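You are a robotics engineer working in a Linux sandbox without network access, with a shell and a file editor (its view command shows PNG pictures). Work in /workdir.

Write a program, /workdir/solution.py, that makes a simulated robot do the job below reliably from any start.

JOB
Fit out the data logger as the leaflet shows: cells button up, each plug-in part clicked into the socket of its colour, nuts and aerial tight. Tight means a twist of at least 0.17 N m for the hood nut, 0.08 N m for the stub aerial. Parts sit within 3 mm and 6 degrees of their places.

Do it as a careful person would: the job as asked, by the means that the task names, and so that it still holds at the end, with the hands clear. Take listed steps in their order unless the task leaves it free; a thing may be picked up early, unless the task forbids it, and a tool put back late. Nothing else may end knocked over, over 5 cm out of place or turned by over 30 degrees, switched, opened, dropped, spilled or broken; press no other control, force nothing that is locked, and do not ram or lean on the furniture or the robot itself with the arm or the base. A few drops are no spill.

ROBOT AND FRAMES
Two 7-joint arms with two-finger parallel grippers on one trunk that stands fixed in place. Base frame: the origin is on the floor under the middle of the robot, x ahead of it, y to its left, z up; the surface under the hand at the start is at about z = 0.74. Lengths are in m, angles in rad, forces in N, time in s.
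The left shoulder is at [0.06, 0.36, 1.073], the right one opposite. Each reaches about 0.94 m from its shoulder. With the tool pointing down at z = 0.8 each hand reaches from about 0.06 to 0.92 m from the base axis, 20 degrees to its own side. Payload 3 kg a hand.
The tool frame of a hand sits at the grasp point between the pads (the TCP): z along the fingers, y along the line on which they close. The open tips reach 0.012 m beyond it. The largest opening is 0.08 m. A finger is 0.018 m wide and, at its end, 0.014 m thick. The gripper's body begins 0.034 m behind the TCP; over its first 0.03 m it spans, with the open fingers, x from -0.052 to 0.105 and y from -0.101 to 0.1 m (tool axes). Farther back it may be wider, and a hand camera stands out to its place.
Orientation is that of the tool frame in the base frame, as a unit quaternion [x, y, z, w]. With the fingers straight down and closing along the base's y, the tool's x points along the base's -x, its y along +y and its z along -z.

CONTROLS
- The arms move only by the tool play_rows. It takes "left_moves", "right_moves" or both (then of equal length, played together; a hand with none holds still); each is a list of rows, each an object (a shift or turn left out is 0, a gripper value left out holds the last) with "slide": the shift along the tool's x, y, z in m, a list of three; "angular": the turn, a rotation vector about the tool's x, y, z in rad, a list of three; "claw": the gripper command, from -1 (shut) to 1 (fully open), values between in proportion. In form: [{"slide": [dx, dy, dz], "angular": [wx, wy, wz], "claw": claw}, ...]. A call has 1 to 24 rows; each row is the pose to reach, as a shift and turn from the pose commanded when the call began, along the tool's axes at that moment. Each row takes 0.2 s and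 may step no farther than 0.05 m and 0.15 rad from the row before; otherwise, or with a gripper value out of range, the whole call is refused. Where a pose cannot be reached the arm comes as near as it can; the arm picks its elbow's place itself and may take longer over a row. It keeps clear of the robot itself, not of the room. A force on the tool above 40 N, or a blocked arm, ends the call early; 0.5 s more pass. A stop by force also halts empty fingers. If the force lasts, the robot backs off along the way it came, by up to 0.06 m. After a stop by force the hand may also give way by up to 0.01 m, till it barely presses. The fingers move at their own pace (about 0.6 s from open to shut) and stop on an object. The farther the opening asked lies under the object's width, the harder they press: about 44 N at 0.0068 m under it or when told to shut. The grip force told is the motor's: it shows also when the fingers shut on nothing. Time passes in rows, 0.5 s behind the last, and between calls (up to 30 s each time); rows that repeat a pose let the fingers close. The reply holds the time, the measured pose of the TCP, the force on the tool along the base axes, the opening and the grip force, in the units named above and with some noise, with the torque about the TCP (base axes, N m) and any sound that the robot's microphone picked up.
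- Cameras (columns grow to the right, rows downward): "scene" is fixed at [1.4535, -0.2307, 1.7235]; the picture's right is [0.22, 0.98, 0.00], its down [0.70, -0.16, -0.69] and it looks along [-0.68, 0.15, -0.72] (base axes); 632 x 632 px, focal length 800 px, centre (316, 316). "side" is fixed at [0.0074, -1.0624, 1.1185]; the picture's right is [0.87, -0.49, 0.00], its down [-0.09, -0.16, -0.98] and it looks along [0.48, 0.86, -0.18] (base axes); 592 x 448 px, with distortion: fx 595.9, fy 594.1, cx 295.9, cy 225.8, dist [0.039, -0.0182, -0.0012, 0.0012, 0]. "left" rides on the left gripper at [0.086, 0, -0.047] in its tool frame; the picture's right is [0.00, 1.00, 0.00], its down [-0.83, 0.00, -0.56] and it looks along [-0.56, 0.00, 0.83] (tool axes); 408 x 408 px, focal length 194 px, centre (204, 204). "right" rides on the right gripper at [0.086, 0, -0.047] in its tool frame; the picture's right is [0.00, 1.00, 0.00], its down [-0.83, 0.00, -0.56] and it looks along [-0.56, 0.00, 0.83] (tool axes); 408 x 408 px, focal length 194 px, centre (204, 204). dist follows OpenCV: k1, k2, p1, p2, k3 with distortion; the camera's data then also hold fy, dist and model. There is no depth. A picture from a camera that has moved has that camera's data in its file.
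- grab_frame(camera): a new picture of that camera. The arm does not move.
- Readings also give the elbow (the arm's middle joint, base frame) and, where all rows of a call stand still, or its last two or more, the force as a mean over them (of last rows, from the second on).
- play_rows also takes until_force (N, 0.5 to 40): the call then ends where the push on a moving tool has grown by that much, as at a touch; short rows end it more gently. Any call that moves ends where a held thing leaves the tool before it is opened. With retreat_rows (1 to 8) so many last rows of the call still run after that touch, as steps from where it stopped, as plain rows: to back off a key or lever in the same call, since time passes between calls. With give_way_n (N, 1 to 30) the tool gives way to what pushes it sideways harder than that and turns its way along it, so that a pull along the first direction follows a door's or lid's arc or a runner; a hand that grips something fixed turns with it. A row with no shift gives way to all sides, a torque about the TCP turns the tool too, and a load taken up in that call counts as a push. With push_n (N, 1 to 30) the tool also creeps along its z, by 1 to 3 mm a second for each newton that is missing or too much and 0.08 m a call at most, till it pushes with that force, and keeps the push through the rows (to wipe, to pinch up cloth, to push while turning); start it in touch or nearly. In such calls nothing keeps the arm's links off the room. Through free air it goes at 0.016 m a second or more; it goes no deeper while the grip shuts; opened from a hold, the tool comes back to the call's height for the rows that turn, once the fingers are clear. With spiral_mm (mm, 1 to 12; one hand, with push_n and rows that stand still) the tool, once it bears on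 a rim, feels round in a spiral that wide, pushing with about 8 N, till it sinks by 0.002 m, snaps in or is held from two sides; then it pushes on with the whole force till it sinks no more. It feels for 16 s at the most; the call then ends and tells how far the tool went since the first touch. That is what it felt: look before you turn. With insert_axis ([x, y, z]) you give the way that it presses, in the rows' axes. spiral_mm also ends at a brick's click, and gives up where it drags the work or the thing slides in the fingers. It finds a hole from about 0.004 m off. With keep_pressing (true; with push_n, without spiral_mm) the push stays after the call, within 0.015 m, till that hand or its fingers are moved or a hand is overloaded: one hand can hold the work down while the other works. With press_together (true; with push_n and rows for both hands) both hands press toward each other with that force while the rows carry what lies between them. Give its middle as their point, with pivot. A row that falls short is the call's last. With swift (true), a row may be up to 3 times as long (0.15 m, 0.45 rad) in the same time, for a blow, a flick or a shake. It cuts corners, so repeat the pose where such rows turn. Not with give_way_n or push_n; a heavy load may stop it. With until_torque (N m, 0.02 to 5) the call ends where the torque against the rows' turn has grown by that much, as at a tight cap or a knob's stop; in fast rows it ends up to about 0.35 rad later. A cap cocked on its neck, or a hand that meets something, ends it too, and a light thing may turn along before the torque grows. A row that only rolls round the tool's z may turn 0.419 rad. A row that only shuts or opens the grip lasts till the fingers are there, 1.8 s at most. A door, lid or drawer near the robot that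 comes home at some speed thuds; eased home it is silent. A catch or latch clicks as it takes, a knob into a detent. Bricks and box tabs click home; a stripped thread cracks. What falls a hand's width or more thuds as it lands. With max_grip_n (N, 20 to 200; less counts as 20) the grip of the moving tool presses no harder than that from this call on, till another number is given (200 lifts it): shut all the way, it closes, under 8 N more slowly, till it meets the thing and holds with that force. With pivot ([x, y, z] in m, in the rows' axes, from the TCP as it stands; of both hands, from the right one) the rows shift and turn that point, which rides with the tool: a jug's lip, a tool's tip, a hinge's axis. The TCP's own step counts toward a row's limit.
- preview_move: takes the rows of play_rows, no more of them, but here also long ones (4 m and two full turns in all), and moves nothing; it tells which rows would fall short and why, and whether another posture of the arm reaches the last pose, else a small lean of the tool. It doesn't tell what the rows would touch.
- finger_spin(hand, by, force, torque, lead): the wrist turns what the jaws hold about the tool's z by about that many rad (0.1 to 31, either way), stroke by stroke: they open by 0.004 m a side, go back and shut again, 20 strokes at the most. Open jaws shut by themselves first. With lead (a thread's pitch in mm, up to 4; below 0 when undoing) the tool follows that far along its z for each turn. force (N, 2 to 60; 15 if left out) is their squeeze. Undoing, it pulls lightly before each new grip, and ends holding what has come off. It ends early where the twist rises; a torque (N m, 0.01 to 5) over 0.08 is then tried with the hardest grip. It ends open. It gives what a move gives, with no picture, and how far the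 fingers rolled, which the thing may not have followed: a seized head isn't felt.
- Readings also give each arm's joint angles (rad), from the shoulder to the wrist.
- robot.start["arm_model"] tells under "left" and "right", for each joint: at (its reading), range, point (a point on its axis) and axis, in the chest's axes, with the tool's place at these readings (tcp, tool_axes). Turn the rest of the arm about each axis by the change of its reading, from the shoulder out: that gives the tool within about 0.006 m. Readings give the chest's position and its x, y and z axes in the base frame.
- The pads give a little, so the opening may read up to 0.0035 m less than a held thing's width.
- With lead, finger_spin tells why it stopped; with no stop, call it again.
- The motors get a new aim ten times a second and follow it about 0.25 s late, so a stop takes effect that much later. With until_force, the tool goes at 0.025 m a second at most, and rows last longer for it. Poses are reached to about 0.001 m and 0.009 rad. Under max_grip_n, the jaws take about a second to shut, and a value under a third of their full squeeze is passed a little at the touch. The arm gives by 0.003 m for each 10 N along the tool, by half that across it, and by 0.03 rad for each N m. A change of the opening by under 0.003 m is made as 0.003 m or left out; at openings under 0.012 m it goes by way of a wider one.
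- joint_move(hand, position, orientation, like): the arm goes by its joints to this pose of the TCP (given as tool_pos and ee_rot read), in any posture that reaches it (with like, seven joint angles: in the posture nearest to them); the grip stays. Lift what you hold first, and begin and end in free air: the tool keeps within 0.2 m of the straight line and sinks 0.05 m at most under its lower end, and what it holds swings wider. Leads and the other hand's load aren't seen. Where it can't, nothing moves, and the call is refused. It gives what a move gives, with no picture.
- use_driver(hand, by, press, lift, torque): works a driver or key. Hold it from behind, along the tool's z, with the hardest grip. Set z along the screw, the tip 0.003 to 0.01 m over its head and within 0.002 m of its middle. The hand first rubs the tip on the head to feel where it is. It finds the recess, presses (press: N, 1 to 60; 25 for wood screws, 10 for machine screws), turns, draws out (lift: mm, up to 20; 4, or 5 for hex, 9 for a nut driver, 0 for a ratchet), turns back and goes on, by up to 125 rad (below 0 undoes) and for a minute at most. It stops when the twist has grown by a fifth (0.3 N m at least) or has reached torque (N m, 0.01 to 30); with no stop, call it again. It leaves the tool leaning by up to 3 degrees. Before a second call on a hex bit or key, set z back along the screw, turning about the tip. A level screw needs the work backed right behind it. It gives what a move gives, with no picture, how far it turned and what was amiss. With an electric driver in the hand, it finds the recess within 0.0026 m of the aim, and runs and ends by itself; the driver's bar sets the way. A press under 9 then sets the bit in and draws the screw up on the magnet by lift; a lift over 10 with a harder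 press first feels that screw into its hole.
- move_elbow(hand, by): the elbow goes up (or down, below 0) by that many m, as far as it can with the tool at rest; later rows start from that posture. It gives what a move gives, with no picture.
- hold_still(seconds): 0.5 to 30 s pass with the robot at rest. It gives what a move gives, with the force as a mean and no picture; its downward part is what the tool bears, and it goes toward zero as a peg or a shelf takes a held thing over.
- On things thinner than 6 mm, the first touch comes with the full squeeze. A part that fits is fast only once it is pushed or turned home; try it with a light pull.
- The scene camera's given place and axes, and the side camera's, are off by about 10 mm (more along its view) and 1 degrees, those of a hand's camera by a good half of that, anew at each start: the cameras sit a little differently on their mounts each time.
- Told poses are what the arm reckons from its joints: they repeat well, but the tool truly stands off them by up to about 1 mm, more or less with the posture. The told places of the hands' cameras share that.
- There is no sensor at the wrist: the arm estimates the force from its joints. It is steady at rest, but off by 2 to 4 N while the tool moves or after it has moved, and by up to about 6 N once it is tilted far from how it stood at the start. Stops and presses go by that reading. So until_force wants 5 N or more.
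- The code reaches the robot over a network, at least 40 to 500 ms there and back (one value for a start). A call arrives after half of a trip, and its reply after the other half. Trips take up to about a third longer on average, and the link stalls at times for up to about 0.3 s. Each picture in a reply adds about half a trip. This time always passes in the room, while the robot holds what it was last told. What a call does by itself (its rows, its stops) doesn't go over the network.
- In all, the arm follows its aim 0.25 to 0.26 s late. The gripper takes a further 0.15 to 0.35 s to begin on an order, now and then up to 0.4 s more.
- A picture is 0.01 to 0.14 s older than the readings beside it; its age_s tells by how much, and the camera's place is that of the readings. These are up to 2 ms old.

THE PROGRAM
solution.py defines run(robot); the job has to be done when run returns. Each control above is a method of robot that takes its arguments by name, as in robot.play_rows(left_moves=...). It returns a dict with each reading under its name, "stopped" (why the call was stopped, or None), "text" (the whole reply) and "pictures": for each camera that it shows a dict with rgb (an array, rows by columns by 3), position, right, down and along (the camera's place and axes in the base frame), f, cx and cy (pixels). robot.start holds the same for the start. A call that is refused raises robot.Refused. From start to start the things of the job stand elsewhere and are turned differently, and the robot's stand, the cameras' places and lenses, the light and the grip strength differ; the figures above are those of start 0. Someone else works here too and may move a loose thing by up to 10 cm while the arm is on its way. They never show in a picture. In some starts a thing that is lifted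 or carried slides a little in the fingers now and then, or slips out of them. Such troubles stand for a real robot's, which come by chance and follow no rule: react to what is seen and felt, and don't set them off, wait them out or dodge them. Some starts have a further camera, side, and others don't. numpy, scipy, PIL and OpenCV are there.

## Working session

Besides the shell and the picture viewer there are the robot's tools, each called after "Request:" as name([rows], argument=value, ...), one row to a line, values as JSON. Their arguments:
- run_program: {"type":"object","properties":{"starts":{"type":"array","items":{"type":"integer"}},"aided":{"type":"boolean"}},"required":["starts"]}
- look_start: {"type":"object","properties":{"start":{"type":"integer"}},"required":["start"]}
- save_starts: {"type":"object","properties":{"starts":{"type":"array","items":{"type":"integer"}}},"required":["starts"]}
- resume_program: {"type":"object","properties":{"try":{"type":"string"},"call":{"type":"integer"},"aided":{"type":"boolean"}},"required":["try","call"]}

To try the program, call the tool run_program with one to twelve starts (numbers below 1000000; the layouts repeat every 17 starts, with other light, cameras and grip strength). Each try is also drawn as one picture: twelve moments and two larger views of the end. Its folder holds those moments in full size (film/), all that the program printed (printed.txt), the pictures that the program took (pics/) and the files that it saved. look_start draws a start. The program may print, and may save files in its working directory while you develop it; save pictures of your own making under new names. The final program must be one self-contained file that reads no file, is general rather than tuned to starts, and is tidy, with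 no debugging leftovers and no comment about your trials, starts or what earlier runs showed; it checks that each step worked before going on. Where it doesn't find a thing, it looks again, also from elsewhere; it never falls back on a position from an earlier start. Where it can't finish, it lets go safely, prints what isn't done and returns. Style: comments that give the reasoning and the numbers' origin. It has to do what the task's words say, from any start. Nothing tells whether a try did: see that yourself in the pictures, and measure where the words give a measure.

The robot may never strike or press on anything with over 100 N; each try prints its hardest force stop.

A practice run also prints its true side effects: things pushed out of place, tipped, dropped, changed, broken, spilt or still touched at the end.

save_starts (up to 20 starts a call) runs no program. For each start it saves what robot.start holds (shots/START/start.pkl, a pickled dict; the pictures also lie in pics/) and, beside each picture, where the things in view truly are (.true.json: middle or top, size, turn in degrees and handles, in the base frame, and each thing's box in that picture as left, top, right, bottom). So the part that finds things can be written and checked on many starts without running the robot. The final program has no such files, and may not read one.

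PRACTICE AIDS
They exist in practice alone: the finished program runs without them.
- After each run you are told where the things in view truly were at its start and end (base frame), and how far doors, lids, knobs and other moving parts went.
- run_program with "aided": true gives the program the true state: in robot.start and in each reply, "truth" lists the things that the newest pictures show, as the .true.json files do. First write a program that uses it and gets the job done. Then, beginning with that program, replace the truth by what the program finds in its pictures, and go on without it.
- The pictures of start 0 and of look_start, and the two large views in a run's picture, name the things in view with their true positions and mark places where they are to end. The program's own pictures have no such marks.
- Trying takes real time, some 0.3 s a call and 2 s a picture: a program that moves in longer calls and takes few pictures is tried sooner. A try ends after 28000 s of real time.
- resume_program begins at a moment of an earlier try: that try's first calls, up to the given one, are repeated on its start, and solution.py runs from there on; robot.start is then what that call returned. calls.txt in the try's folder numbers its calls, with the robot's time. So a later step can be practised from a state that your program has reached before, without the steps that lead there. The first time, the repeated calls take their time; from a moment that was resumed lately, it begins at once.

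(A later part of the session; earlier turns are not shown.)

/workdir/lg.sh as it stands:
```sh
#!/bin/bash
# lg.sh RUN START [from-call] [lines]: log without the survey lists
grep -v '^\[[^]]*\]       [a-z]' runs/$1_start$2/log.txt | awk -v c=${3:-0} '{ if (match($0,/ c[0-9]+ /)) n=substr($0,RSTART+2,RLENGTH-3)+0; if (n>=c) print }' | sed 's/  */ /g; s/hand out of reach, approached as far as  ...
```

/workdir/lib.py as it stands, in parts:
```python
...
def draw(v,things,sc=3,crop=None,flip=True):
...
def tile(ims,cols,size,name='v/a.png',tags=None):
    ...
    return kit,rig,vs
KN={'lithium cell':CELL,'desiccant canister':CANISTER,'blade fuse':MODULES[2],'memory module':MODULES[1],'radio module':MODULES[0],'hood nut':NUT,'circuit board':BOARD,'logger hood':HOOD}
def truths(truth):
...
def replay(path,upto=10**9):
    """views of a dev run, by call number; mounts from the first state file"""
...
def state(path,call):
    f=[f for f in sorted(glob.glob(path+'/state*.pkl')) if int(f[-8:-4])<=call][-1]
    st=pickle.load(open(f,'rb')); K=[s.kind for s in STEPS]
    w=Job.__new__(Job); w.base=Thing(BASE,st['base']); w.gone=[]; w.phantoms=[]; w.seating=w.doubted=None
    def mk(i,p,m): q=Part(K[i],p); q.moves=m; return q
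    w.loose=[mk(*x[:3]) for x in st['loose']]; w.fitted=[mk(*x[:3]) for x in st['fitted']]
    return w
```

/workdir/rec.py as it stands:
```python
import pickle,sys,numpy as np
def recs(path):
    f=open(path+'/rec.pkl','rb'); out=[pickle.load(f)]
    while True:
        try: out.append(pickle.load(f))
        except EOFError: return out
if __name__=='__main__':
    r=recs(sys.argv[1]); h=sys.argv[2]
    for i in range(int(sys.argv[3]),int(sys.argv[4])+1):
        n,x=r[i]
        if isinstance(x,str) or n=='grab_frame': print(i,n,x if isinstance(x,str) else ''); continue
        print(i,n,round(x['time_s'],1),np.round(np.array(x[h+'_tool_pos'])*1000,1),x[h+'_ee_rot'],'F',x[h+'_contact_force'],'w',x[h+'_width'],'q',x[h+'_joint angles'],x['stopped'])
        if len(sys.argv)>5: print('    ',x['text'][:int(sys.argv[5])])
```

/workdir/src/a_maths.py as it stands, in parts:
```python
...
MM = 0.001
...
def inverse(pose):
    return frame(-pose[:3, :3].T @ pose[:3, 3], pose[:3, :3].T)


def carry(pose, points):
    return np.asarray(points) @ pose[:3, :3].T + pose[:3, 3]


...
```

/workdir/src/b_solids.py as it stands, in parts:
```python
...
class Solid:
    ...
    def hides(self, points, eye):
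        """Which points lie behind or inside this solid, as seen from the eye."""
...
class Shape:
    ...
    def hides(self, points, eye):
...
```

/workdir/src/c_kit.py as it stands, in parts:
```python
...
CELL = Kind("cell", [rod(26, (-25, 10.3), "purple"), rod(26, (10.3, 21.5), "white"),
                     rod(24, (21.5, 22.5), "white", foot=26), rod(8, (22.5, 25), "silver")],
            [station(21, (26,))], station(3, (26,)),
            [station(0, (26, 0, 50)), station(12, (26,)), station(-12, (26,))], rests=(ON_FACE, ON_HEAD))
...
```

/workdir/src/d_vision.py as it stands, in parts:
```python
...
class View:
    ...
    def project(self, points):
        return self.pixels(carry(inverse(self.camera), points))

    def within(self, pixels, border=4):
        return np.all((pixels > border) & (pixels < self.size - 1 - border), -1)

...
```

View /workdir/v/a.png

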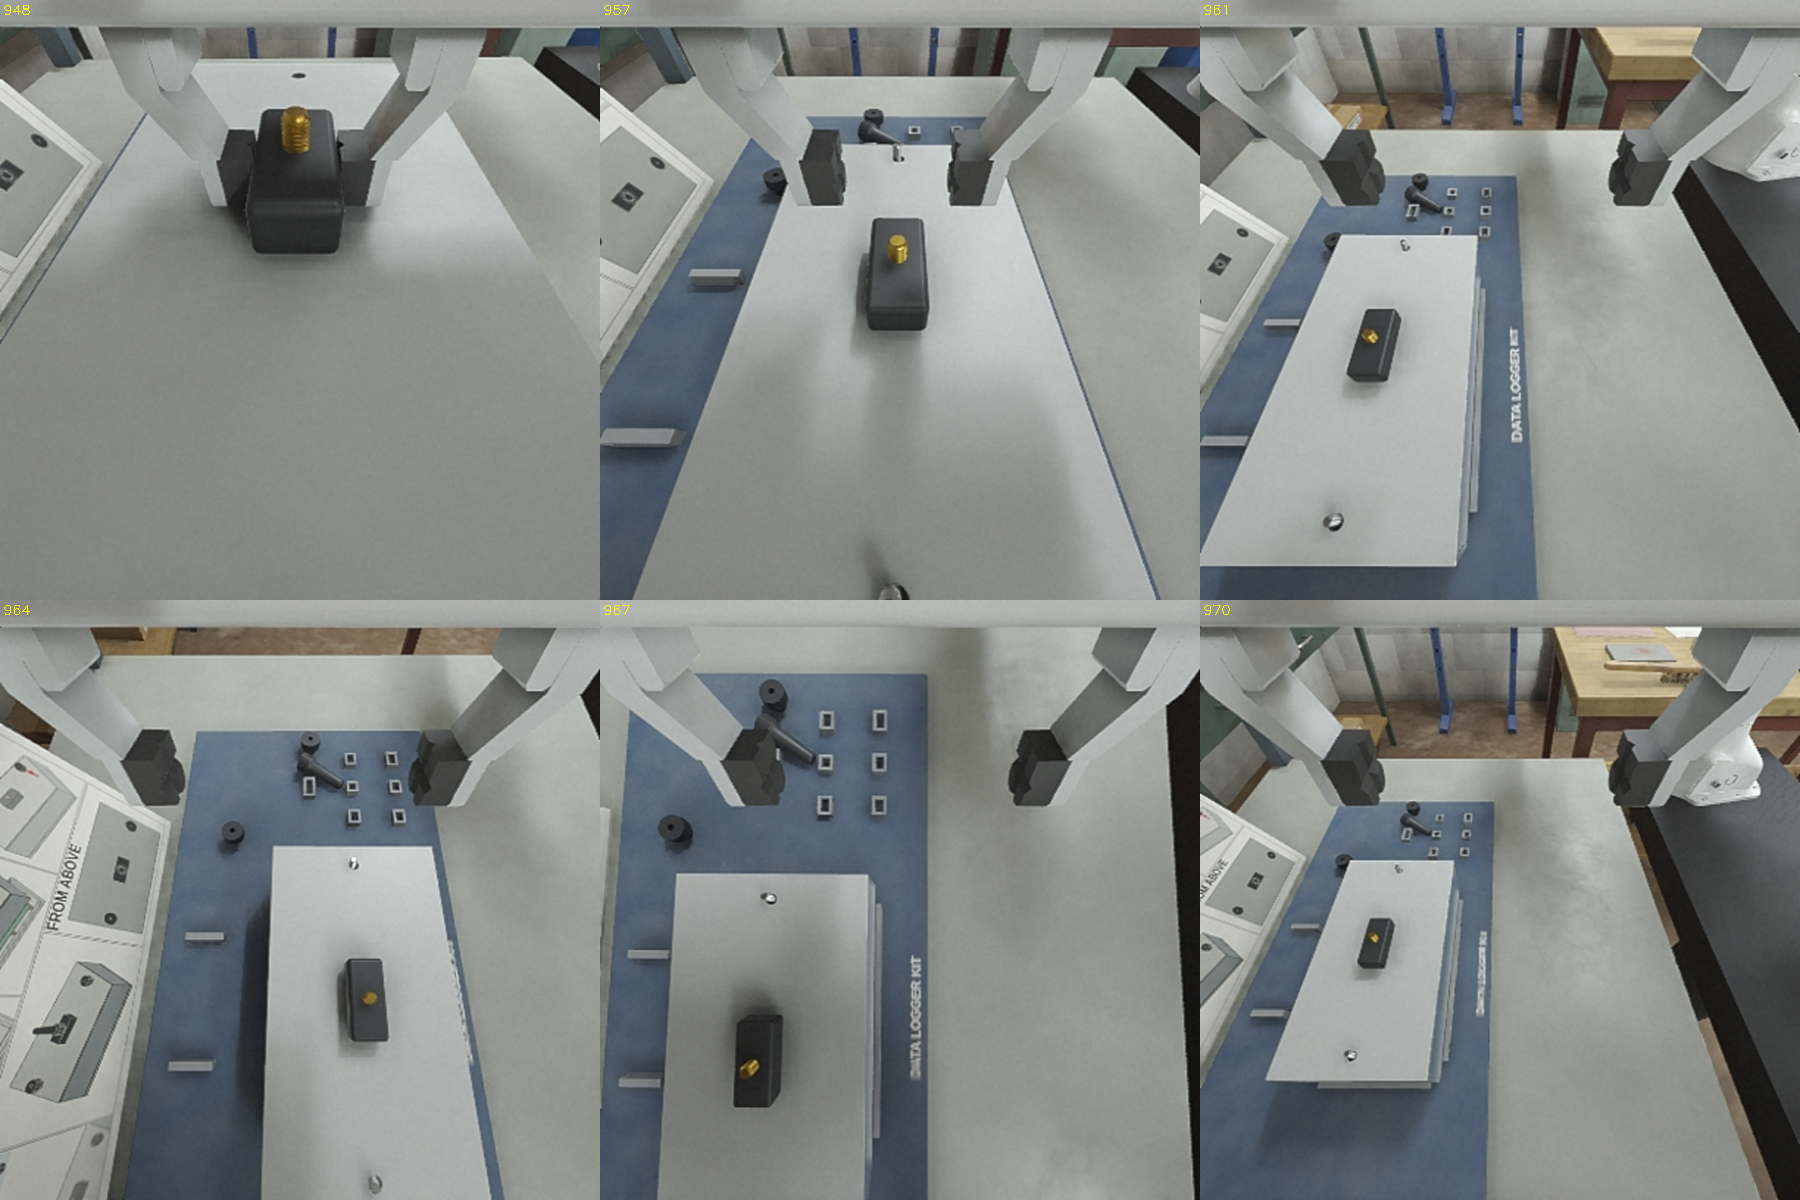

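```bash
cd /workdir && cat > t20.py <<'E'
from lib import *
rig,vs=replay('runs/016_start1',980)
kit=rig.kit
out=[];tags=[]
for pt in [(-72,130,10),(72,-130,10),(72,130,10),(-72,-130,10),(75,0,10),(-75,0,10)]:
    P=carry(kit,np.array(pt)*MM)
    c=[(np.linalg.norm(v.eye-P),k) for k,v in vs.items() if k<930 and v.within(v.project(P),50) and (inverse(v.camera)@np.r_[P,1])[2]>0 and not v.hand.hides(P[None],v.eye)[0]]
    c.sort()
    for d,k in c[:2]:
        out.append(draw(vs[k],[],sc=5,crop=(P,0.035))); tags.append(f'{k} {pt} {d:.2f}')
tile(out,4,400,tags=tags)
E
python t20.py
```

```text
(no output)
```

View /workdir/v/a.png

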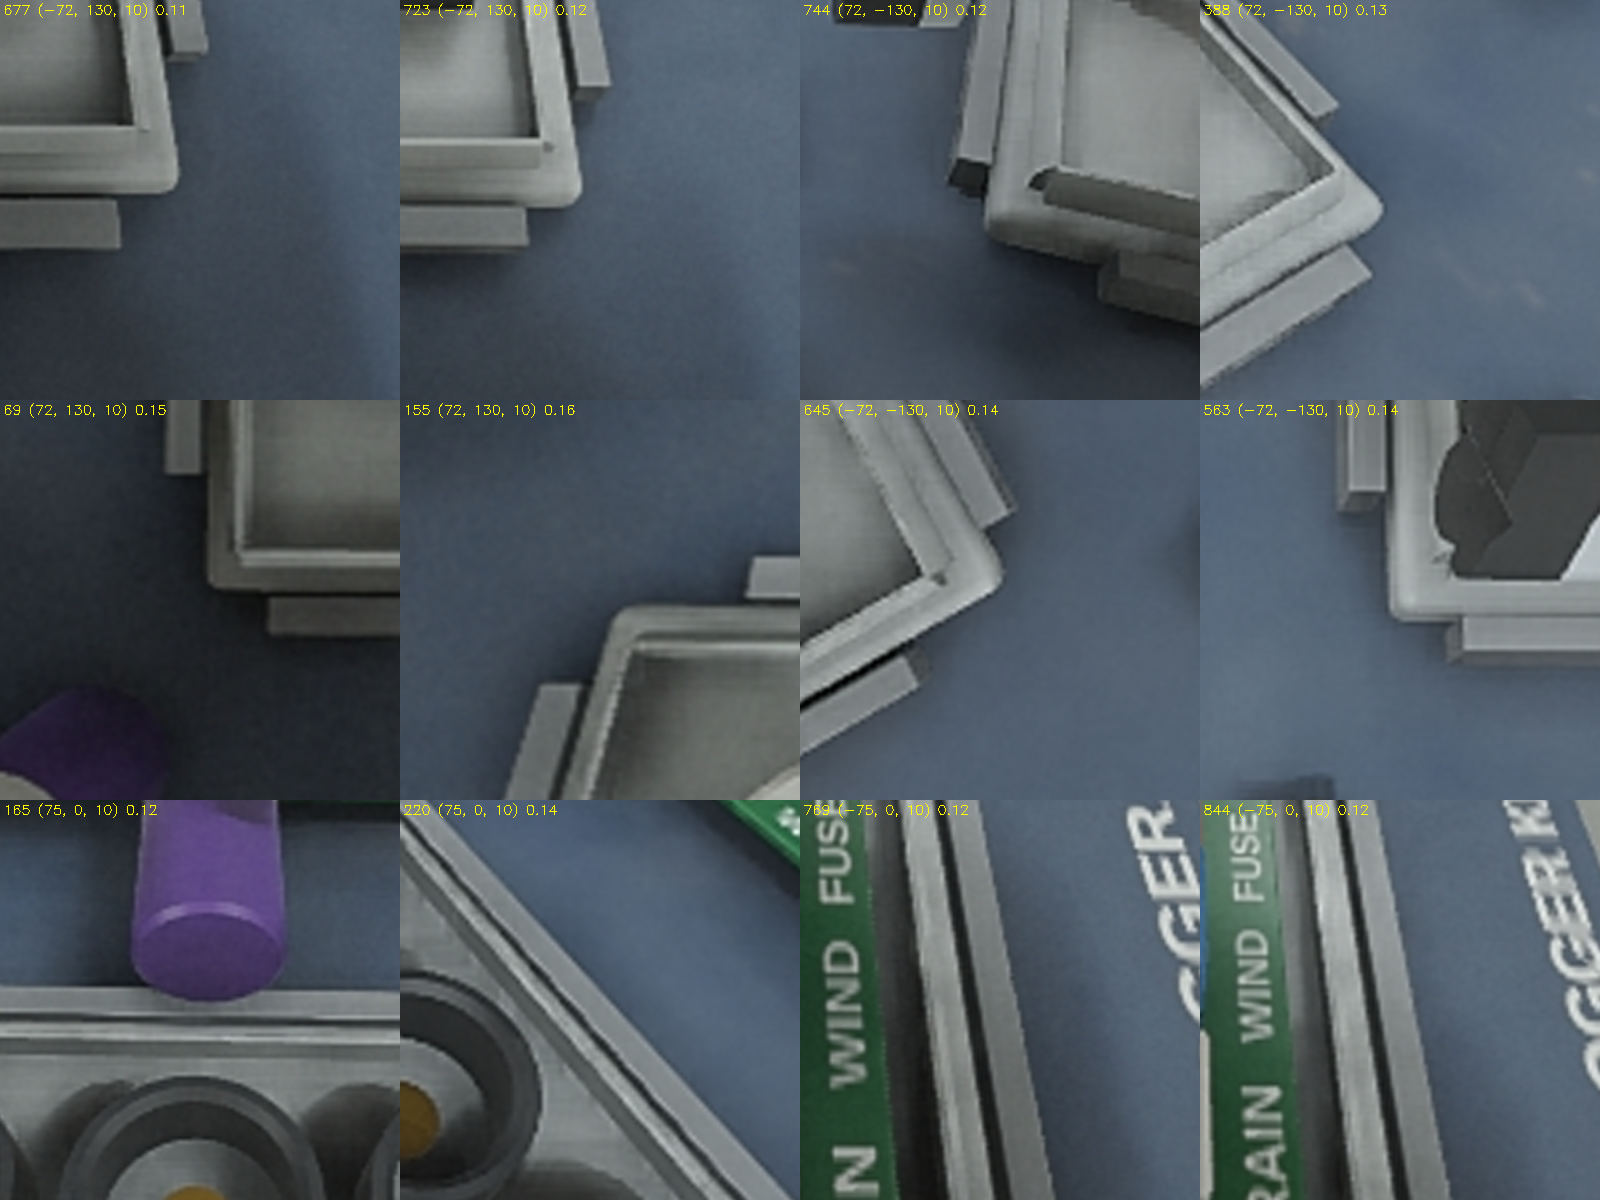

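```bash
cd /workdir && for r in 015_start0 015_start12 015_start13 015_start2 015_start5 015_start9 016_start10 016_start12 016_start7 016_start8 016_start4; do echo == $r; awk '/pick hood/{p=1} /STEP nut/{p=0} p' runs/$r/log.txt | grep -E 'pick hood|track hood|push:|inserted|push_n|until_force.: 8|TROUBLE' | sed 's/  */ /g; s/stopped in row.*\[\] //' | cut -c1-170 | head -14; done
```

```text
== 015_start0
[1172.7 c732 p148] pick hood left fit cost 0.2/0.0 yaw 0 lean 0 w 24/33 at [645.2 355.7 829.7]
[1178.7 c736 p149] track hood moved [ 0.3 -0.2 -0.3 0. 0.1 0.1] q 0.36 ERR [ 0.8 0.4 -0.8] tilt 0/0
[1193.5 c745 p150] track hood moved [-0.9 0.1 -0.1 -0. 0.1 -0.1] q 0.35 ERR [ 0.8 -1. -0.2] tilt 0/0
[1193.5 c745 p150] track hood moved [-0.9 0.1 -0.1 -0. 0.1 -0.1] q 0.35 ERR [ 0.8 -1. -0.2] tilt 0/0
[1197.3 c747 p150] call play_rows {'until_force': 8} -> [610.6 90.6 841.6] F [0.4, 0.7, -2.7] w 0.026
[1200.4 c748 p150] call play_rows {'push_n': 15} -> None [] [610.9 90.4 837.2] F [-4.4, 1.1, 11.3] w 0.026
[1211.9 c759 p153] track hood moved [ 0.5 0.7 -0.2 -0.2 -0.2 0.7] q 0.50 ERR [-0.1 0.3 -0.8] tilt 0/0
== 015_start12
== 015_start13
[1431.3 c918 p180] pick hood left fit cost 0.2/0.0 yaw -0 lean 0 w 24/33 at [695. 254.8 830. ]
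[1437.4 c922 p181] track hood moved [ 0.3 0.5 0.1 -0. -0.1 -0.1] q 0.40 ERR [ 0.2 0.2 -0.2] tilt 0/0
[1446.5 c928 p181] TROUBLE in travel : the hood left the fingers
== 015_start2
[1615.7 c852 p168] pick hood left fit cost 0.2/0.0 yaw 5 lean 0 w 24/33 at [700.3 327.5 830.4]
[1622.8 c856 p169] track hood moved [ 0.6 -0.7 -0.7 0. -0. -0.1] q 0.39 ERR [ 0.9 -0.3 -0.5] tilt 0/0
[1640.0 c865 p170] track hood moved [ 0.8 0.3 0.9 -0.3 -0.1 0. ] q 0.30 ERR [-0. -0.1 -1. ] tilt 0/0
[1640.0 c865 p170] track hood moved [ 0.9 0.3 0.9 -0.3 -0.1 -0. ] q 0.30 ERR [-0. -0.1 -1. ] tilt 0/0
[1647.7 c868 p170] call play_rows {'push_n': 15} -> None [] [660.5 89.4 838.8] F [-7.4, 2.9, 11.4] w 0.0259
[1663.3 c879 p173] track hood moved [ 0.7 -0.9 0.2 -0.1 -0.1 0.1] q 0.51 ERR [ 0.5 -0.3 -0.3] tilt 0/0
== 015_start5
[1625.5 c874 p174] pick hood left fit cost 0.2/0.0 yaw -6 lean 0 w 24/33 at [661.3 357.7 829.9]
[1632.1 c878 p175] track hood moved [ 0.1 0.5 -0.2 -0. -0.1 -0. ] q 0.39 ERR [ 0.4 0.1 -0.6] tilt 0/0
[1648.8 c887 p176] track hood moved [-1.3 -0.1 0.7 -0. -0.4 0.1] q 0.30 ERR [-0.4 -1.5 -0.4] tilt 0/0
[1648.8 c887 p176] track hood moved [-0.6 0.2 0.3 0. -0.2 0.4] q 0.29 ERR [-0.1 -0.9 -0. ] tilt 0/0
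[1653.5 c889 p176] call play_rows {'until_force': 8} -> [609.5 90.2 840.5] F [0.0, -2.5, -5.2] w 0.0258
[1656.9 c890 p176] call play_rows {'push_n': 15} -> None [] [609.8 89. 838.3] F [-5.4, -2.0, 10.2] w 0.0258
[1671.2 c901 p179] track hood moved [-0.1 -1. 0.3 -0.2 0.1 0.1] q 0.52 ERR [-0.2 -0.9 -0.5] tilt 0/0
== 015_start9
[1320.7 c739 p138] pick hood left fit cost 0.2/0.0 yaw 1 lean 0 w 24/33 at [638.9 365.2 830. ]
[1327.4 c743 p139] track hood moved [ 0.4 0. -0.3 0. -0. 0. ] q 0.32 ERR [ 0.3 0.2 -0.6] tilt 0/0
[1344.0 c752 p140] track hood moved [-0.6 0.3 0.4 -0.2 0.4 -0.1] q 0.27 ERR [ 0.2 -1.4 -0.2] tilt 0/0
[1344.0 c752 p140] track hood moved [-0.6 0.3 0.4 -0.2 0.4 -0.1] q 0.27 ERR [ 0.2 -1.4 -0.2] tilt 0/0
[1348.4 c754 p140] call play_rows {'until_force': 8} -> [609.9 40.9 838.8] F [0.3, 0.8, -2.9] w 0.0258
[1351.7 c755 p140] call play_rows {'push_n': 15} -> None [] [610.9 40.5 837.9] F [-5.7, 1.4, 12.3] w 0.0258
[1365.9 c766 p143] track hood moved [ 0.3 0.5 0.3 -0.2 -0.1 0. ] q 0.51 ERR [-0.1 -0.5 -0.5] tilt 0/0
== 016_start10
[1354.5 c875 p162] pick hood left fit cost 0.2/0.0 yaw -5 lean 0 w 24/33 at [685.4 322.8 830.3]
[1359.8 c879 p163] track hood moved [ 0.1 -0. -0.1 -0. -0. -0.1] q 0.40 ERR [ 0.6 0.8 -0. ] tilt 0/0
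[1373.6 c888 p164] track hood moved [-0.7 0.3 0. -0.2 0.1 0.1] q 0.25 ERR [-0.1 -0.8 -0.3] tilt 0/0
[1373.6 c888 p164] track hood moved [-0.7 0.3 0. -0.2 0.1 0.1] q 0.25 ERR [-0. -0.8 -0.3] tilt 0/0
[1377.0 c890 p164] call play_rows {'until_force': 8} -> [660. 90.7 841.4] F [-2.1, -0.4, -4.5] w 0.0258
[1381.6 c892 p164] push: before [ 0. -0.2 3.7] after [ 0.5 -0.1 0.9] 
[1381.6 c892 p164] inserted True [ 0.5 -0.3 0.9]
[1384.9 c896 p165] track hood moved [ 0.5 0.8 0.7 -0.2 -0.1 -0.2] q 0.41 ERR [0.6 0.2 0.1] tilt 0/0
[1396.5 c906 p168] track hood moved [ 0.5 0.6 0.6 -0.1 0.2 -0.1] q 0.52 ERR [ 0.8 -0.2 -0. ] tilt 0/0
== 016_start12
[1352.3 c844 p154] pick hood left fit cost 0.2/0.0 yaw -0 lean 0 w 24/33 at [745.1 305.2 830.1]
[1358.0 c848 p155] track hood moved [ 0.6 -0.2 -0.5 0. -0. 0. ] q 0.41 ERR [ 0.7 -0. -0.7] tilt 0/0
[1372.4 c857 p156] track hood moved [-0.2 -0. -0.2 0.1 -1.8 0.3] q 0.22 ERR [ 0.4 1.2 -0.5] tilt 2/0
[1378.7 c861 p156] push: before [ 0.6 -0.1 -0.1] after [ 0.4 -0.2 -0.1] 
[1378.7 c861 p156] inserted True [ 1. -0.3 -0.1]
[1382.3 c865 p157] track hood moved [ 0.5 -3. -0.2 -0.1 0.5 -0.2] q 0.40 ERR [ 0. -0.3 -0.5] tilt 0/0
[1394.6 c875 p160] track hood moved [ 0.6 -2.8 -0.1 -0.1 0.2 -0.2] q 0.54 ERR [-0.1 -0.1 -0.4] tilt 0/0
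== 016_start7
[1279.2 c879 p174] pick hood left fit cost 0.2/0.0 yaw 0 lean 0 w 24/33 at [645. 205.4 829.7]
[1285.0 c883 p175] track hood moved [ 0.7 -0. 0.1 -0. -0.1 0. ] q 0.41 ERR [ 0.6 0.4 -0.5] tilt 0/0
[1298.6 c892 p176] track hood moved [-1.6 0. -0. -0. -0.2 -0.1] q 0.31 ERR [ 0.1 -0.9 -0.4] tilt 0/0
[1298.6 c892 p176] track hood moved [-1.6 0. -0. -0. -0.2 -0.1] q 0.31 ERR [ 0.1 -0.9 -0.4] tilt 0/0
[1303.9 c895 p176] push: before [ 0.1 -0. -0.1] after [ 0.6 -0. -0.1] 
[1303.9 c895 p176] inserted True [ 0.6 -0.1 -0.1]
[1307.0 c899 p177] track hood moved [ 0.5 0.4 0.2 -0.3 0. 0. ] q 0.41 ERR [-0.3 -0.1 -0.1] tilt 0/0
[1322.5 c910 p180] track hood moved [ 0.5 -0.4 0.1 -0.2 -0.1 0. ] q 0.51 ERR [-0.4 -0.9 -0.1] tilt 0/0
== 016_start8
[ 976.8 c670 p124] pick hood left fit cost 0.2/0.0 yaw -0 lean 0 w 24/33 at [645.1 254.9 830.1]
[ 982.1 c674 p125] track hood moved [ 0.8 0.5 -0.1 0.1 -0.1 -0.2] q 0.36 ERR [ 0.7 0.4 -0.3] tilt 0/0
[ 995.9 c683 p126] track hood moved [-1.1 0. 0.1 0.2 0.1 0.1] q 0.32 ERR [-0.2 -0.7 0.1] tilt 0/0
[ 995.9 c683 p126] track hood moved [-1.1 0. 0.1 0.2 0.1 0.1] q 0.32 ERR [-0.2 -0.7 0.1] tilt 0/0
[ 999.2 c685 p126] call play_rows {'until_force': 8} -> [609.7 -8. 842.4] F [1.2, 1.0, -1.0] w 0.0257
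[1001.8 c686 p126] push: before [0.1 0. 4.2] after [0.1 0. 4.2] 
[1003.9 c687 p126] push: before [0.2 0.1 4.2] after [ 1.2 -0.1 2.3] 
[1006.5 c688 p126] push: before [0. 0. 2.3] after [-0.3 0.1 1.2] 
[1006.5 c688 p126] inserted True [ 0.9 -0. 1.2]
[1009.6 c692 p127] track hood moved [ 0.9 -0.1 0.2 0. -0. -0.1] q 0.39 ERR [-0.4 -0.4 -0. ] tilt 0/0
[1025.5 c703 p130] track hood moved [ 0.8 0. 0.3 -0.1 -0.1 -0.1] q 0.52 ERR [-0.5 -0.2 0.1] tilt 0/0
== 016_start4
[1019.4 c707 p131] pick hood left fit cost 0.7/0.5 yaw -3 lean 0 w 24/33 at [705.6 400.4 830.2]
[1025.1 c711 p132] track hood moved [ 0.2 0.3 -0.1 -0. 0. -0.1] q 0.35 ERR [-0.3 -0.5 -0.6] tilt 4/4
[1038.5 c720 p133] track hood moved [ 2.1 -0.3 -0.4 0. 0.4 0. ] q 0.27 ERR [ 1. 2.3 -0.2] tilt 0/3
[1038.5 c720 p133] track hood moved [ 1.3 -0.1 -0.2 -0. 0.2 0.2] q 0.26 ERR [ 1.1 1.6 -0.3] tilt 0/3
[1041.2 c722 p133] call play_rows {'until_force': 8} -> [611.2 88.3 856.6] F [-0.4, 1.3, -3.5] w 0.0264
[1044.2 c723 p133] call play_rows {'push_n': 10, 'spiral_mm': 4} -> stopped in row 8 (left hand): it sank and bears again, or is held from two sides; the commanded pose i
[1046.8 c724 p133] push: before [-0. 0.6 11.8] after [ 0.9 0.7 11.6] 
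[1049.2 c725 p133] push: before [ 0.9 1.3 11.6] after [ 0.4 1.3 11.6] 
[1051.5 c726 p133] push: before [ 0. 0. 11.6] after [ 0.5 0.6 11.7] 
[1051.5 c726 p133] inserted True [ 0.9 1.9 11.7]
[1054.6 c730 p134] track hood moved [ 0.6 -1.2 12.1 -1.9 0.4 0.7] q 0.42 ERR [-0.8 0.9 -0. ] tilt 2/3
[1064.2 c740 p137] track hood moved [ 1.2 -3.3 11.4 -2.9 0.2 0. ] q 0.53 ERR [-0.4 -0.3 -0.7] tilt 3/3
[1064.2 c740 p137] TROUBLE in confirm : the hood is not in its place
[1127.0 c790 p153] track hood moved [ 0.2 -2.5 0.1 -2.8 -0. -1.3] q 0.48 ERR [-0.5 -0.3 -0.3] tilt 3/3
```

```bash
cd /workdir && grep -E '^\[[^]]*\]       [a-z]|found' runs/016_start6/log.txt | head -24 | sed 's/  */ /g' | cut -c1-150; W=220 ./lg.sh 016 6 150 50
```

```text
[ 78.5 c59 p19] found 17 of 17 in 18 views
[ 78.5 c59 p19] circuit board [807.5 -11. 762. ] q 0.50 ERR [ 0.5 -1. -0.4] tilt 0/0
[ 78.5 c59 p19] hood [695. 254.6 750.7] q 0.45 ERR [-0.1 -0.4 -0.1] tilt 0/0
[ 78.5 c59 p19] cell [ 815.1 -231.4 775.5] q 0.36 ERR [ 0.1 -1.4 0.5] tilt 0/0
[ 78.5 c59 p19] desiccant canister [ 778.2 -230.6 767.9] q 0.55 ERR [ 0.2 -1.6 -0.3] tilt 0/0
[ 78.5 c59 p19] cell [ 888.9 -273.8 765.4] q 0.30 ERR [-0.1 -1.8 0.4] tilt 0/0
[ 78.5 c59 p19] cell [ 838.9 -154.7 774.9] q 0.38 ERR [ 0.9 -1.7 -0.1] tilt 0/0
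[ 78.5 c59 p19] cell [ 776.6 -385. 765.3] q 0.30 ERR [-1.4 -1. 0.3] tilt 0/0
[ 78.5 c59 p19] red plug [ 650. -352.7 756. ] q 0.42 ERR [-1. -0.7 0. ] tilt 90/90
[ 78.5 c59 p19] blue plug [ 539.3 -196.9 755.6] q 0.38 ERR [-0.7 -0.9 -0.4] tilt 90/90
[ 78.5 c59 p19] yellow plug [ 535.2 -230.7 756.1] q 0.31 ERR [-0.8 -0.7 0.1] tilt 90/90
[ 78.5 c59 p19] fuse [ 517.8 -277.4 751.3] q 0.32 ERR [-0.2 -1.4 0.3] tilt 180/180
[ 78.5 c59 p19] aerial [ 780.2 -313.1 758.8] q 0.43
[ 78.5 c59 p19] nut [ 688.6 -203.7 759.5] q 0.46 ERR [ 0.6 -1.7 -0.6] tilt 0/0
[ 78.5 c59 p19] nut [ 699.2 -325.5 759.8] q 0.47 ERR [-0.8 -1.5 -0.3] tilt 0/0
[ 78.5 c59 p19] memory module [ 451.3 -402.5 748.6] q 0.27 ERR [-0.7 0.5 2.6] tilt 90/90
[ 78.5 c59 p19] radio module [ 731.8 -201. 756. ] q 0.33 ERR [-0.2 -1. -0. ] tilt 90/90
[ 78.5 c59 p19] white plug [ 634.6 -178.1 755.9] q 0.35 ERR [ 0.6 -1.1 -0.1] tilt 90/90
[ 337.9 c213 p51] found 0 of 1 in 3 views
[ 379.5 c244 p61] found 0 of 1 in 10 views
[ 443.1 c294 p77] found 0 of 1 in 22 views
[ 495.1 c335 p90] found 0 of 1 in 19 views
[ 826.2 c559 p131] found 1 of 1 in 3 views
[ 964.6 c653 p147] REFUSED joint_move it found no way there; nothing moved
[ 250.6 c154 p39] track cell moved [-0.4 0.2 -0.9 -0. -1.5 0. ] q 0.58 ERR [ 1. -0.6 -0. ] tilt 1/0
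[ 250.6 c154 p39] track cell moved [-0.9 0.2 -0.4 -0.1 -0.2 0. ] q 0.59 ERR [ 0.7 -1.1 -0.4] tilt 0/0
[ 255.6 c158 p39] parked cell [470.9 60.1 764.9] q 0.59 ERR [ 1.9 0.1 -31.1] tilt 0/0
[ 255.6 c158 p39] STEP cell 3 cpu 58
[ 274.8 c170 p42] inspect 3 cell [471. 61.1 765.9] q 0.33 ERR [-0. 0.1 0.9] tilt 0/0 moved 1.4
[ 274.8 c170 p42] pick cell left fit cost 0.0/0.0 yaw -60 lean 0 w 26/35 at [471. 61.1 786.9]
[ 280.5 c174 p43] track cell moved [ 0.1 0.4 -0.2 -0. -0. -1.7] q 0.43 ERR [0. 0.6 0.7] tilt 0/0
[ 291.6 c183 p44] track cell moved [-0.2 -0.1 0.4 0.3 0.1 0. ] q 0.53 ERR [ 0.2 -0.1 0.9] tilt 0/0
[ 291.6 c183 p44] track cell moved [-0.2 -0.1 0.4 0.3 0. 0. ] q 0.53 ERR [ 0.2 -0. 0.9] tilt 0/0
[ 298.8 c187 p44] push: before [0.2 0. 0.4] after [ 0.7 -0.6 0.3] 
[ 298.8 c187 p44] inserted True [ 0.8 -0.6 0.3]
[ 302.4 c191 p45] track cell moved [ 0.3 0.2 0.9 0.1 -0.4 -0. ] q 0.54 ERR [-0.3 0.2 1.3] tilt 0/0
[ 302.4 c191 p45] FITTED cell 3
[ 302.4 c191 p45] STEP cell 4 cpu 62
[ 326.9 c204 p48] track cell moved [ 0.5 0.5 -1.3 0.1 -0.3 1.1] q 0.12 ERR [ 0.4 -1.3 -0.9] tilt 0/0
[ 326.9 c204 p48] inspect 0 cell [ 889.4 -273.3 764.1] q 0.12 ERR [ 0.4 -1.3 -0.9] tilt 0/0 moved 1.5
[ 326.9 c204 p48] TROUBLE in fetch : the cell is not where it was
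[ 337.9 c213 p51] found 0 of 1 in 3 views
[ 379.5 c244 p61] found 0 of 1 in 10 views
[ 443.1 c294 p77] found 0 of 1 in 22 views
[ 495.1 c335 p90] found 0 of 1 in 19 views
[ 495.1 c335 p90] survey missing ['cell']
[ 495.1 c335 p90] STEP cell 4 cpu 76
[ 495.1 c335 p90] TROUBLE in advance : no cell is to be seen
[ 495.1 c335 p90] SKIPPED cell 4
[ 495.1 c335 p90] STEP desiccant canister cpu 76
[ 512.7 c345 p93] inspect 3 desiccant canister [ 778.4 -230.2 766.3] q 0.53 ERR [ 0.4 -1.2 -1.9] tilt 0/0 moved 0.7
[ 512.7 c345 p93] pick desiccant canister right fit cost 0.0/0.0 yaw 31 lean 0 w 20/29 at [ 778.4 -230.2 783.3]
[ 520.3 c349 p94] track desiccant canister moved [-0.1 0.5 0. 0. -0. 0.1] q 0.65 ERR [ 0.3 -0.7 -1.9] tilt 0/0
[ 528.9 c356 p95] track desiccant canister moved [ 0.1 0.1 0.2 0.1 -0.6 0. ] q 0.56 ERR [ 1. 0.1 -1.6] tilt 1/0
[ 528.9 c356 p95] track desiccant canister moved [ 0.1 0.1 0.2 0.1 -0.2 0. ] q 0.55 ERR [ 1. 0.1 -1.6] tilt 0/0
[ 536.3 c360 p95] push: before [-0.1 0.1 -0.8] after [ 1.3 0.8 -1. ] 
[ 536.3 c360 p95] inserted True [ 1.3 0.8 -1. ]
[ 539.2 c364 p96] track desiccant canister moved [ 0.4 -0. -0.3 0.1 0.4 -0. ] q 0.58 ERR [-0.4 -1.1 -1. ] tilt 0/0
[ 539.2 c364 p96] FITTED desiccant canister
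[ 539.2 c364 p96] STEP circuit board cpu 80
[ 557.5 c374 p99] inspect 3 circuit board [807.2 -11.4 761.4] q 0.43 ERR [ 0.2 -1.4 -1. ] tilt 0/0 moved 0.8
[ 557.5 c374 p99] pick circuit board right fit cost 2.4/1.6 yaw 90 lean 0 w 12/22 at [800.8 -81.4 777.3]
[ 564.3 c378 p100] track circuit board moved [ 0.2 0.7 -0.3 0.1 0. -0. ] q 0.41 ERR [ 0.4 -0.7 -1.3] tilt 0/0
[ 577.7 c387 p101] track circuit board moved [-1.3 -0. -0.2 -0.1 -1.2 0.1] q 0.35 ERR [-0. -0.1 -0.5] tilt 1/0
[ 577.7 c387 p101] track circuit board moved [-0.1 0. -0.1 -0.5 -0.2 0.4] q 0.33 ERR [-0.1 -1.2 -0.6] tilt 0/0
[ 582.7 c390 p101] call play_rows {'until_force': 15} -> stopped in row 8 (right hand): the force on the tool changed by as much as was asked; the commanded pose now lies on the row's line, as far along as the tool got [
[ 582.7 c390 p101] push: before [-0. -0.1 -0.2] after [ 0.2 -0.4 -0.1] 
[ 582.7 c390 p101] inserted True [ 0.1 -0.6 -0.1]
[ 585.9 c394 p102] track circuit board moved [ 0.8 0.6 -0.6 0.1 0.1 0. ] q 0.24 ERR [ 0.6 0.1 -1.2] tilt 0/0
[ 597.3 c404 p105] track circuit board moved [-0.1 -0.3 -0.5 0. 0.5 0.6] q 0.36 ERR [-0.3 -0.8 -1.2] tilt 0/0
[ 597.3 c404 p105] FITTED circuit board
[ 597.3 c404 p105] STEP blue plug cpu 83
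[ 606.3 c413 p108] inspect 3 blue plug [ 538.6 -197.2 755. ] q 0.46 ERR [-1.4 -1.2 -1. ] tilt 90/90 moved 1.0
[ 606.3 c413 p108] pick blue plug right move cost 6.1/2.0 yaw 67 lean 0 w 16/25 at [ 540.3 -193.4 764. ]
```

```bash
cd /workdir && awk '/STEP desiccant/{p=1} /STEP circuit/{p=0} p' runs/016_start11/log.txt | sed 's/  */ /g; s/stopped in row.*\[\] //' | cut -c1-200 | head -70
```

```text
[ 418.4 c241 p52] STEP desiccant canister cpu 58
[ 439.6 c254 p55] inspect 3 desiccant canister [ 718.9 -143.9 767.2] q 0.59 ERR [-0.1 0.1 -1. ] tilt 0/0 moved 0.5
[ 439.6 c254 p55] pick desiccant canister right fit cost 0.0/0.0 yaw 35 lean 0 w 20/29 at [ 718.9 -143.9 784.2]
[ 447.4 c258 p56] track desiccant canister moved [-0.1 -0.1 -0.1 0. -0. 0.5] q 0.65 ERR [-0.1 0.1 -1.1] tilt 0/0
[ 457.8 c264 p56] TEST DROP desiccant canister [663.8 -21.4 824.9]
[ 463.5 c267 p56] TROUBLE in travel : the desiccant canister has left the fingers
[ 478.5 c277 p59] found 1 of 1 in 3 views
[ 478.5 c277 p59] + desiccant canister [618.9 11.8 767.6] q 0.26 ERR [-0.1 -0. -0.4] tilt 90/90
[ 495.5 c287 p62] inspect 3 desiccant canister [619.5 11.7 768.4] q 0.35 ERR [ 0.4 -0.1 0.4] tilt 90/90 moved 1.0
[ 495.5 c287 p62] STEP desiccant canister cpu 63
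[ 508.7 c296 p65] inspect 3 desiccant canister [619.6 11.9 768.4] q 0.35 ERR [0.6 0.1 0.4] tilt 90/90 moved 0.2
[ 508.7 c296 p65] pick desiccant canister right free cost 12.5/4.4 yaw 17 lean 10 w 36/45 at [623.2 13. 782.2]
[ 535.3 c301 p66] track desiccant canister moved [-0.4 0.1 -0.3 -0. -0. -0.3] q 0.62 ERR [0.2 0.1 0.1] tilt 90/90
[ 550.3 c310 p67] track desiccant canister moved [-0.8 0.1 1.6 0. -0.2 0. ] q 0.52 ERR [-0.6 0.3 -0.6] tilt 90/90
[ 550.3 c310 p67] track desiccant canister moved [-0.7 0.1 1.5 0. -0. 0. ] q 0.52 ERR [-0.6 0.3 -0.6] tilt 90/90
[ 556.1 c314 p67] parked desiccant canister [420.3 61.1 749. ] q 0.52 ERR [ 0.1 2. -30. ] tilt 90/90
[ 556.1 c314 p67] STEP desiccant canister cpu 80
[ 572.4 c325 p70] inspect 3 desiccant canister [413.7 67.2 749.9] q 0.56 ERR [ 0.6 0.1 -0.1] tilt 90/90 moved 9.0
[ 572.4 c325 p70] pick desiccant canister right give cost 1.7/0.1 yaw 45 lean 0 w 20/29 at [407.4 60.8 755.4]
[ 583.9 c330 p71] track desiccant canister moved [ 0. 0.3 -0.6 -0. 0. -0.5] q 0.56 ERR [ 0.6 0.4 -0.7] tilt 90/90
[ 605.4 c342 p73] track desiccant canister moved [ 0.8 0.1 0. 0. 1.3 -0.1] q 0.52 ERR [ 0.2 -0.5 -0.2] tilt 46/45
[ 605.4 c342 p73] track desiccant canister moved [ 0.4 0.2 0. 0. 0.4 -0.2] q 0.53 ERR [ 0.1 -0.3 0. ] tilt 45/45
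[ 615.6 c348 p73] handed over w 0.0191
[ 630.5 c355 p74] track desiccant canister moved [-2.1 0.1 0.5 -0.1 -0.8 -0. ] q 0.52 ERR [ 0.2 -2.2 -0.7] tilt 1/0
[ 630.5 c355 p74] track desiccant canister moved [-2.1 0.1 0.6 -0.1 -0.2 -0. ] q 0.51 ERR [ 0.2 -2.2 -0.8] tilt 0/0
[ 639.1 c359 p74] push: before [-0.3 -0.5 -0.6] after [ 1. -0.2 -1.7] 
[ 639.1 c359 p74] inserted True [ 0.7 -0.6 -1.7]
[ 643.5 c363 p75] track desiccant canister moved [-0.5 -0.3 -1.5 0.4 -0.6 -0. ] q 0.48 ERR [-0.1 -0.8 -0.9] tilt 1/0
[ 643.5 c363 p75] FITTED desiccant canister
```

```bash
cd /workdir && cat > t20.py <<'E'
from lib import *
rig,vs=replay('runs/016_start11')
last=None
for k,v in vs.items():
    for t in v.truth or []:
        if t['name'] in('desiccant canister',) and k>350:
            if t['centre']!=last: print(k,t['centre'],t['tilt'])
            last=t['centre']
rig,vs=replay('runs/016_start6',215)
ks=[k for k in vs if 192<=k<=214]
print(ks)
w=state('runs/016_start6',200)
p=[p for p in w.loose if p.kind is CELL][0]; print(p.pose)
print([t for t in vs[204].truth if t['name']=='lithium cell'])
tile([draw(vs[k],[p],sc=2) for k in ks[:6]],3,600,tags=ks)
E
python t20.py;  awk '/STEP hood/{p=1} p' runs/016_start11/log.txt | sed 's/  */ /g; s/stopped in row.*\[\] //' | cut -c1-300 | head -30
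```

```text
355 [0.645, 0.01, 0.803] 0
363 [0.646, 0.01, 0.776] 0
859 [0.646, 0.009, 0.776] 0
1004 [0.645, 0.015, 0.78] 26
[196, 201, 204, 207, 210, 213]
[[ 1.   -0.08 -0.    0.89]
 [ 0.08  1.   -0.   -0.27]
 [ 0.    0.    1.    0.77]
 [ 0.    0.    0.    1.  ]]
[{'name': 'lithium cell', 'centre': [0.697, -0.01, 0.784], 'size': [0.026, 0.026, 0.05], 'yaw': -180.0, 'tilt': 0, 'foot_top_z': [0.759, 0.809]}, {'name': 'lithium cell', 'centre': [0.697, 0.07, 0.784], 'size': [0.026, 0.026, 0.05], 'yaw': -30.0, 'tilt': 0, 'foot_top_z': [0.759, 0.809]}, {'name': 'lithium cell', 'centre': [0.889, -0.272, 0.765], 'size': [0.026, 0.026, 0.05], 'yaw': -61.0, 'tilt': 0, 'foot_top_z': [0.74, 0.79]}, {'name': 'lithium cell', 'centre': [0.697, 0.03, 0.784], 'size': [0.026, 0.026, 0.05], 'yaw': 31.0, 'tilt': 0, 'foot_top_z': [0.759, 0.809]}]
[1707.3 c977 p178] STEP hood cpu 150
[1721.9 c987 p181] inspect 3 hood [674.4 388.6 750.8] q 0.48 ERR [ 0.4 -0.4 0. ] tilt 0/0 moved 0.4
[1721.9 c987 p181] pick hood left fit cost 0.2/0.0 yaw -3 lean 0 w 24/33 at [674.4 388.7 830.3]
[1729.3 c991 p182] track hood moved [ 0.6 0. -0.1 -0. -0. -0. ] q 0.38 ERR [ 1. -0.3 -0.1] tilt 0/0
[1740.2 c997 p182] TEST DROP hood [622.7 117.7 937.7]
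[1745.5 c1000 p182] TROUBLE in travel : the hood has left the fingers
[1753.9 c1005 p183] call joint_move {'hand': 'left'} -> stopped (left hand): the arm was blocked (hand on something outside); the commanded pose is now the measured one [] [ 542.8 136.7 1153.7] F [-2.2, 0.1, 0.4] w 0.0796
[1753.9 c1005 p183] TROUBLE in travel : stopped (left hand): the arm was blocked (hand on something outside); the commanded pose is now the measured one
[1760.5 c1009 p184] call joint_move {'hand': 'left'} -> stopped (left hand): the arm was blocked (hand on something outside); the commanded pose is now the measured one [] [ 540.7 137. 1155. ] F [-1.3, 0.8, 0.5] w 0.0796
[1760.5 c1009 p184] TROUBLE in travel : stopped (left hand): the arm was blocked (hand on something outside); the commanded pose is now the measured one
[1767.2 c1013 p185] call joint_move {'hand': 'left'} -> stopped (left hand): the arm was blocked (hand on something outside); the commanded pose is now the measured one [] [ 540.7 135.9 1155.4] F [-0.8, -1.5, 0.6] w 0.0796
[1767.2 c1013 p185] TROUBLE in travel : stopped (left hand): the arm was blocked (hand on something outside); the commanded pose is now the measured one
[1767.2 c1013 p185] SKIPPED hood
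[1769.9 c1014 p185] END cpu 152
```

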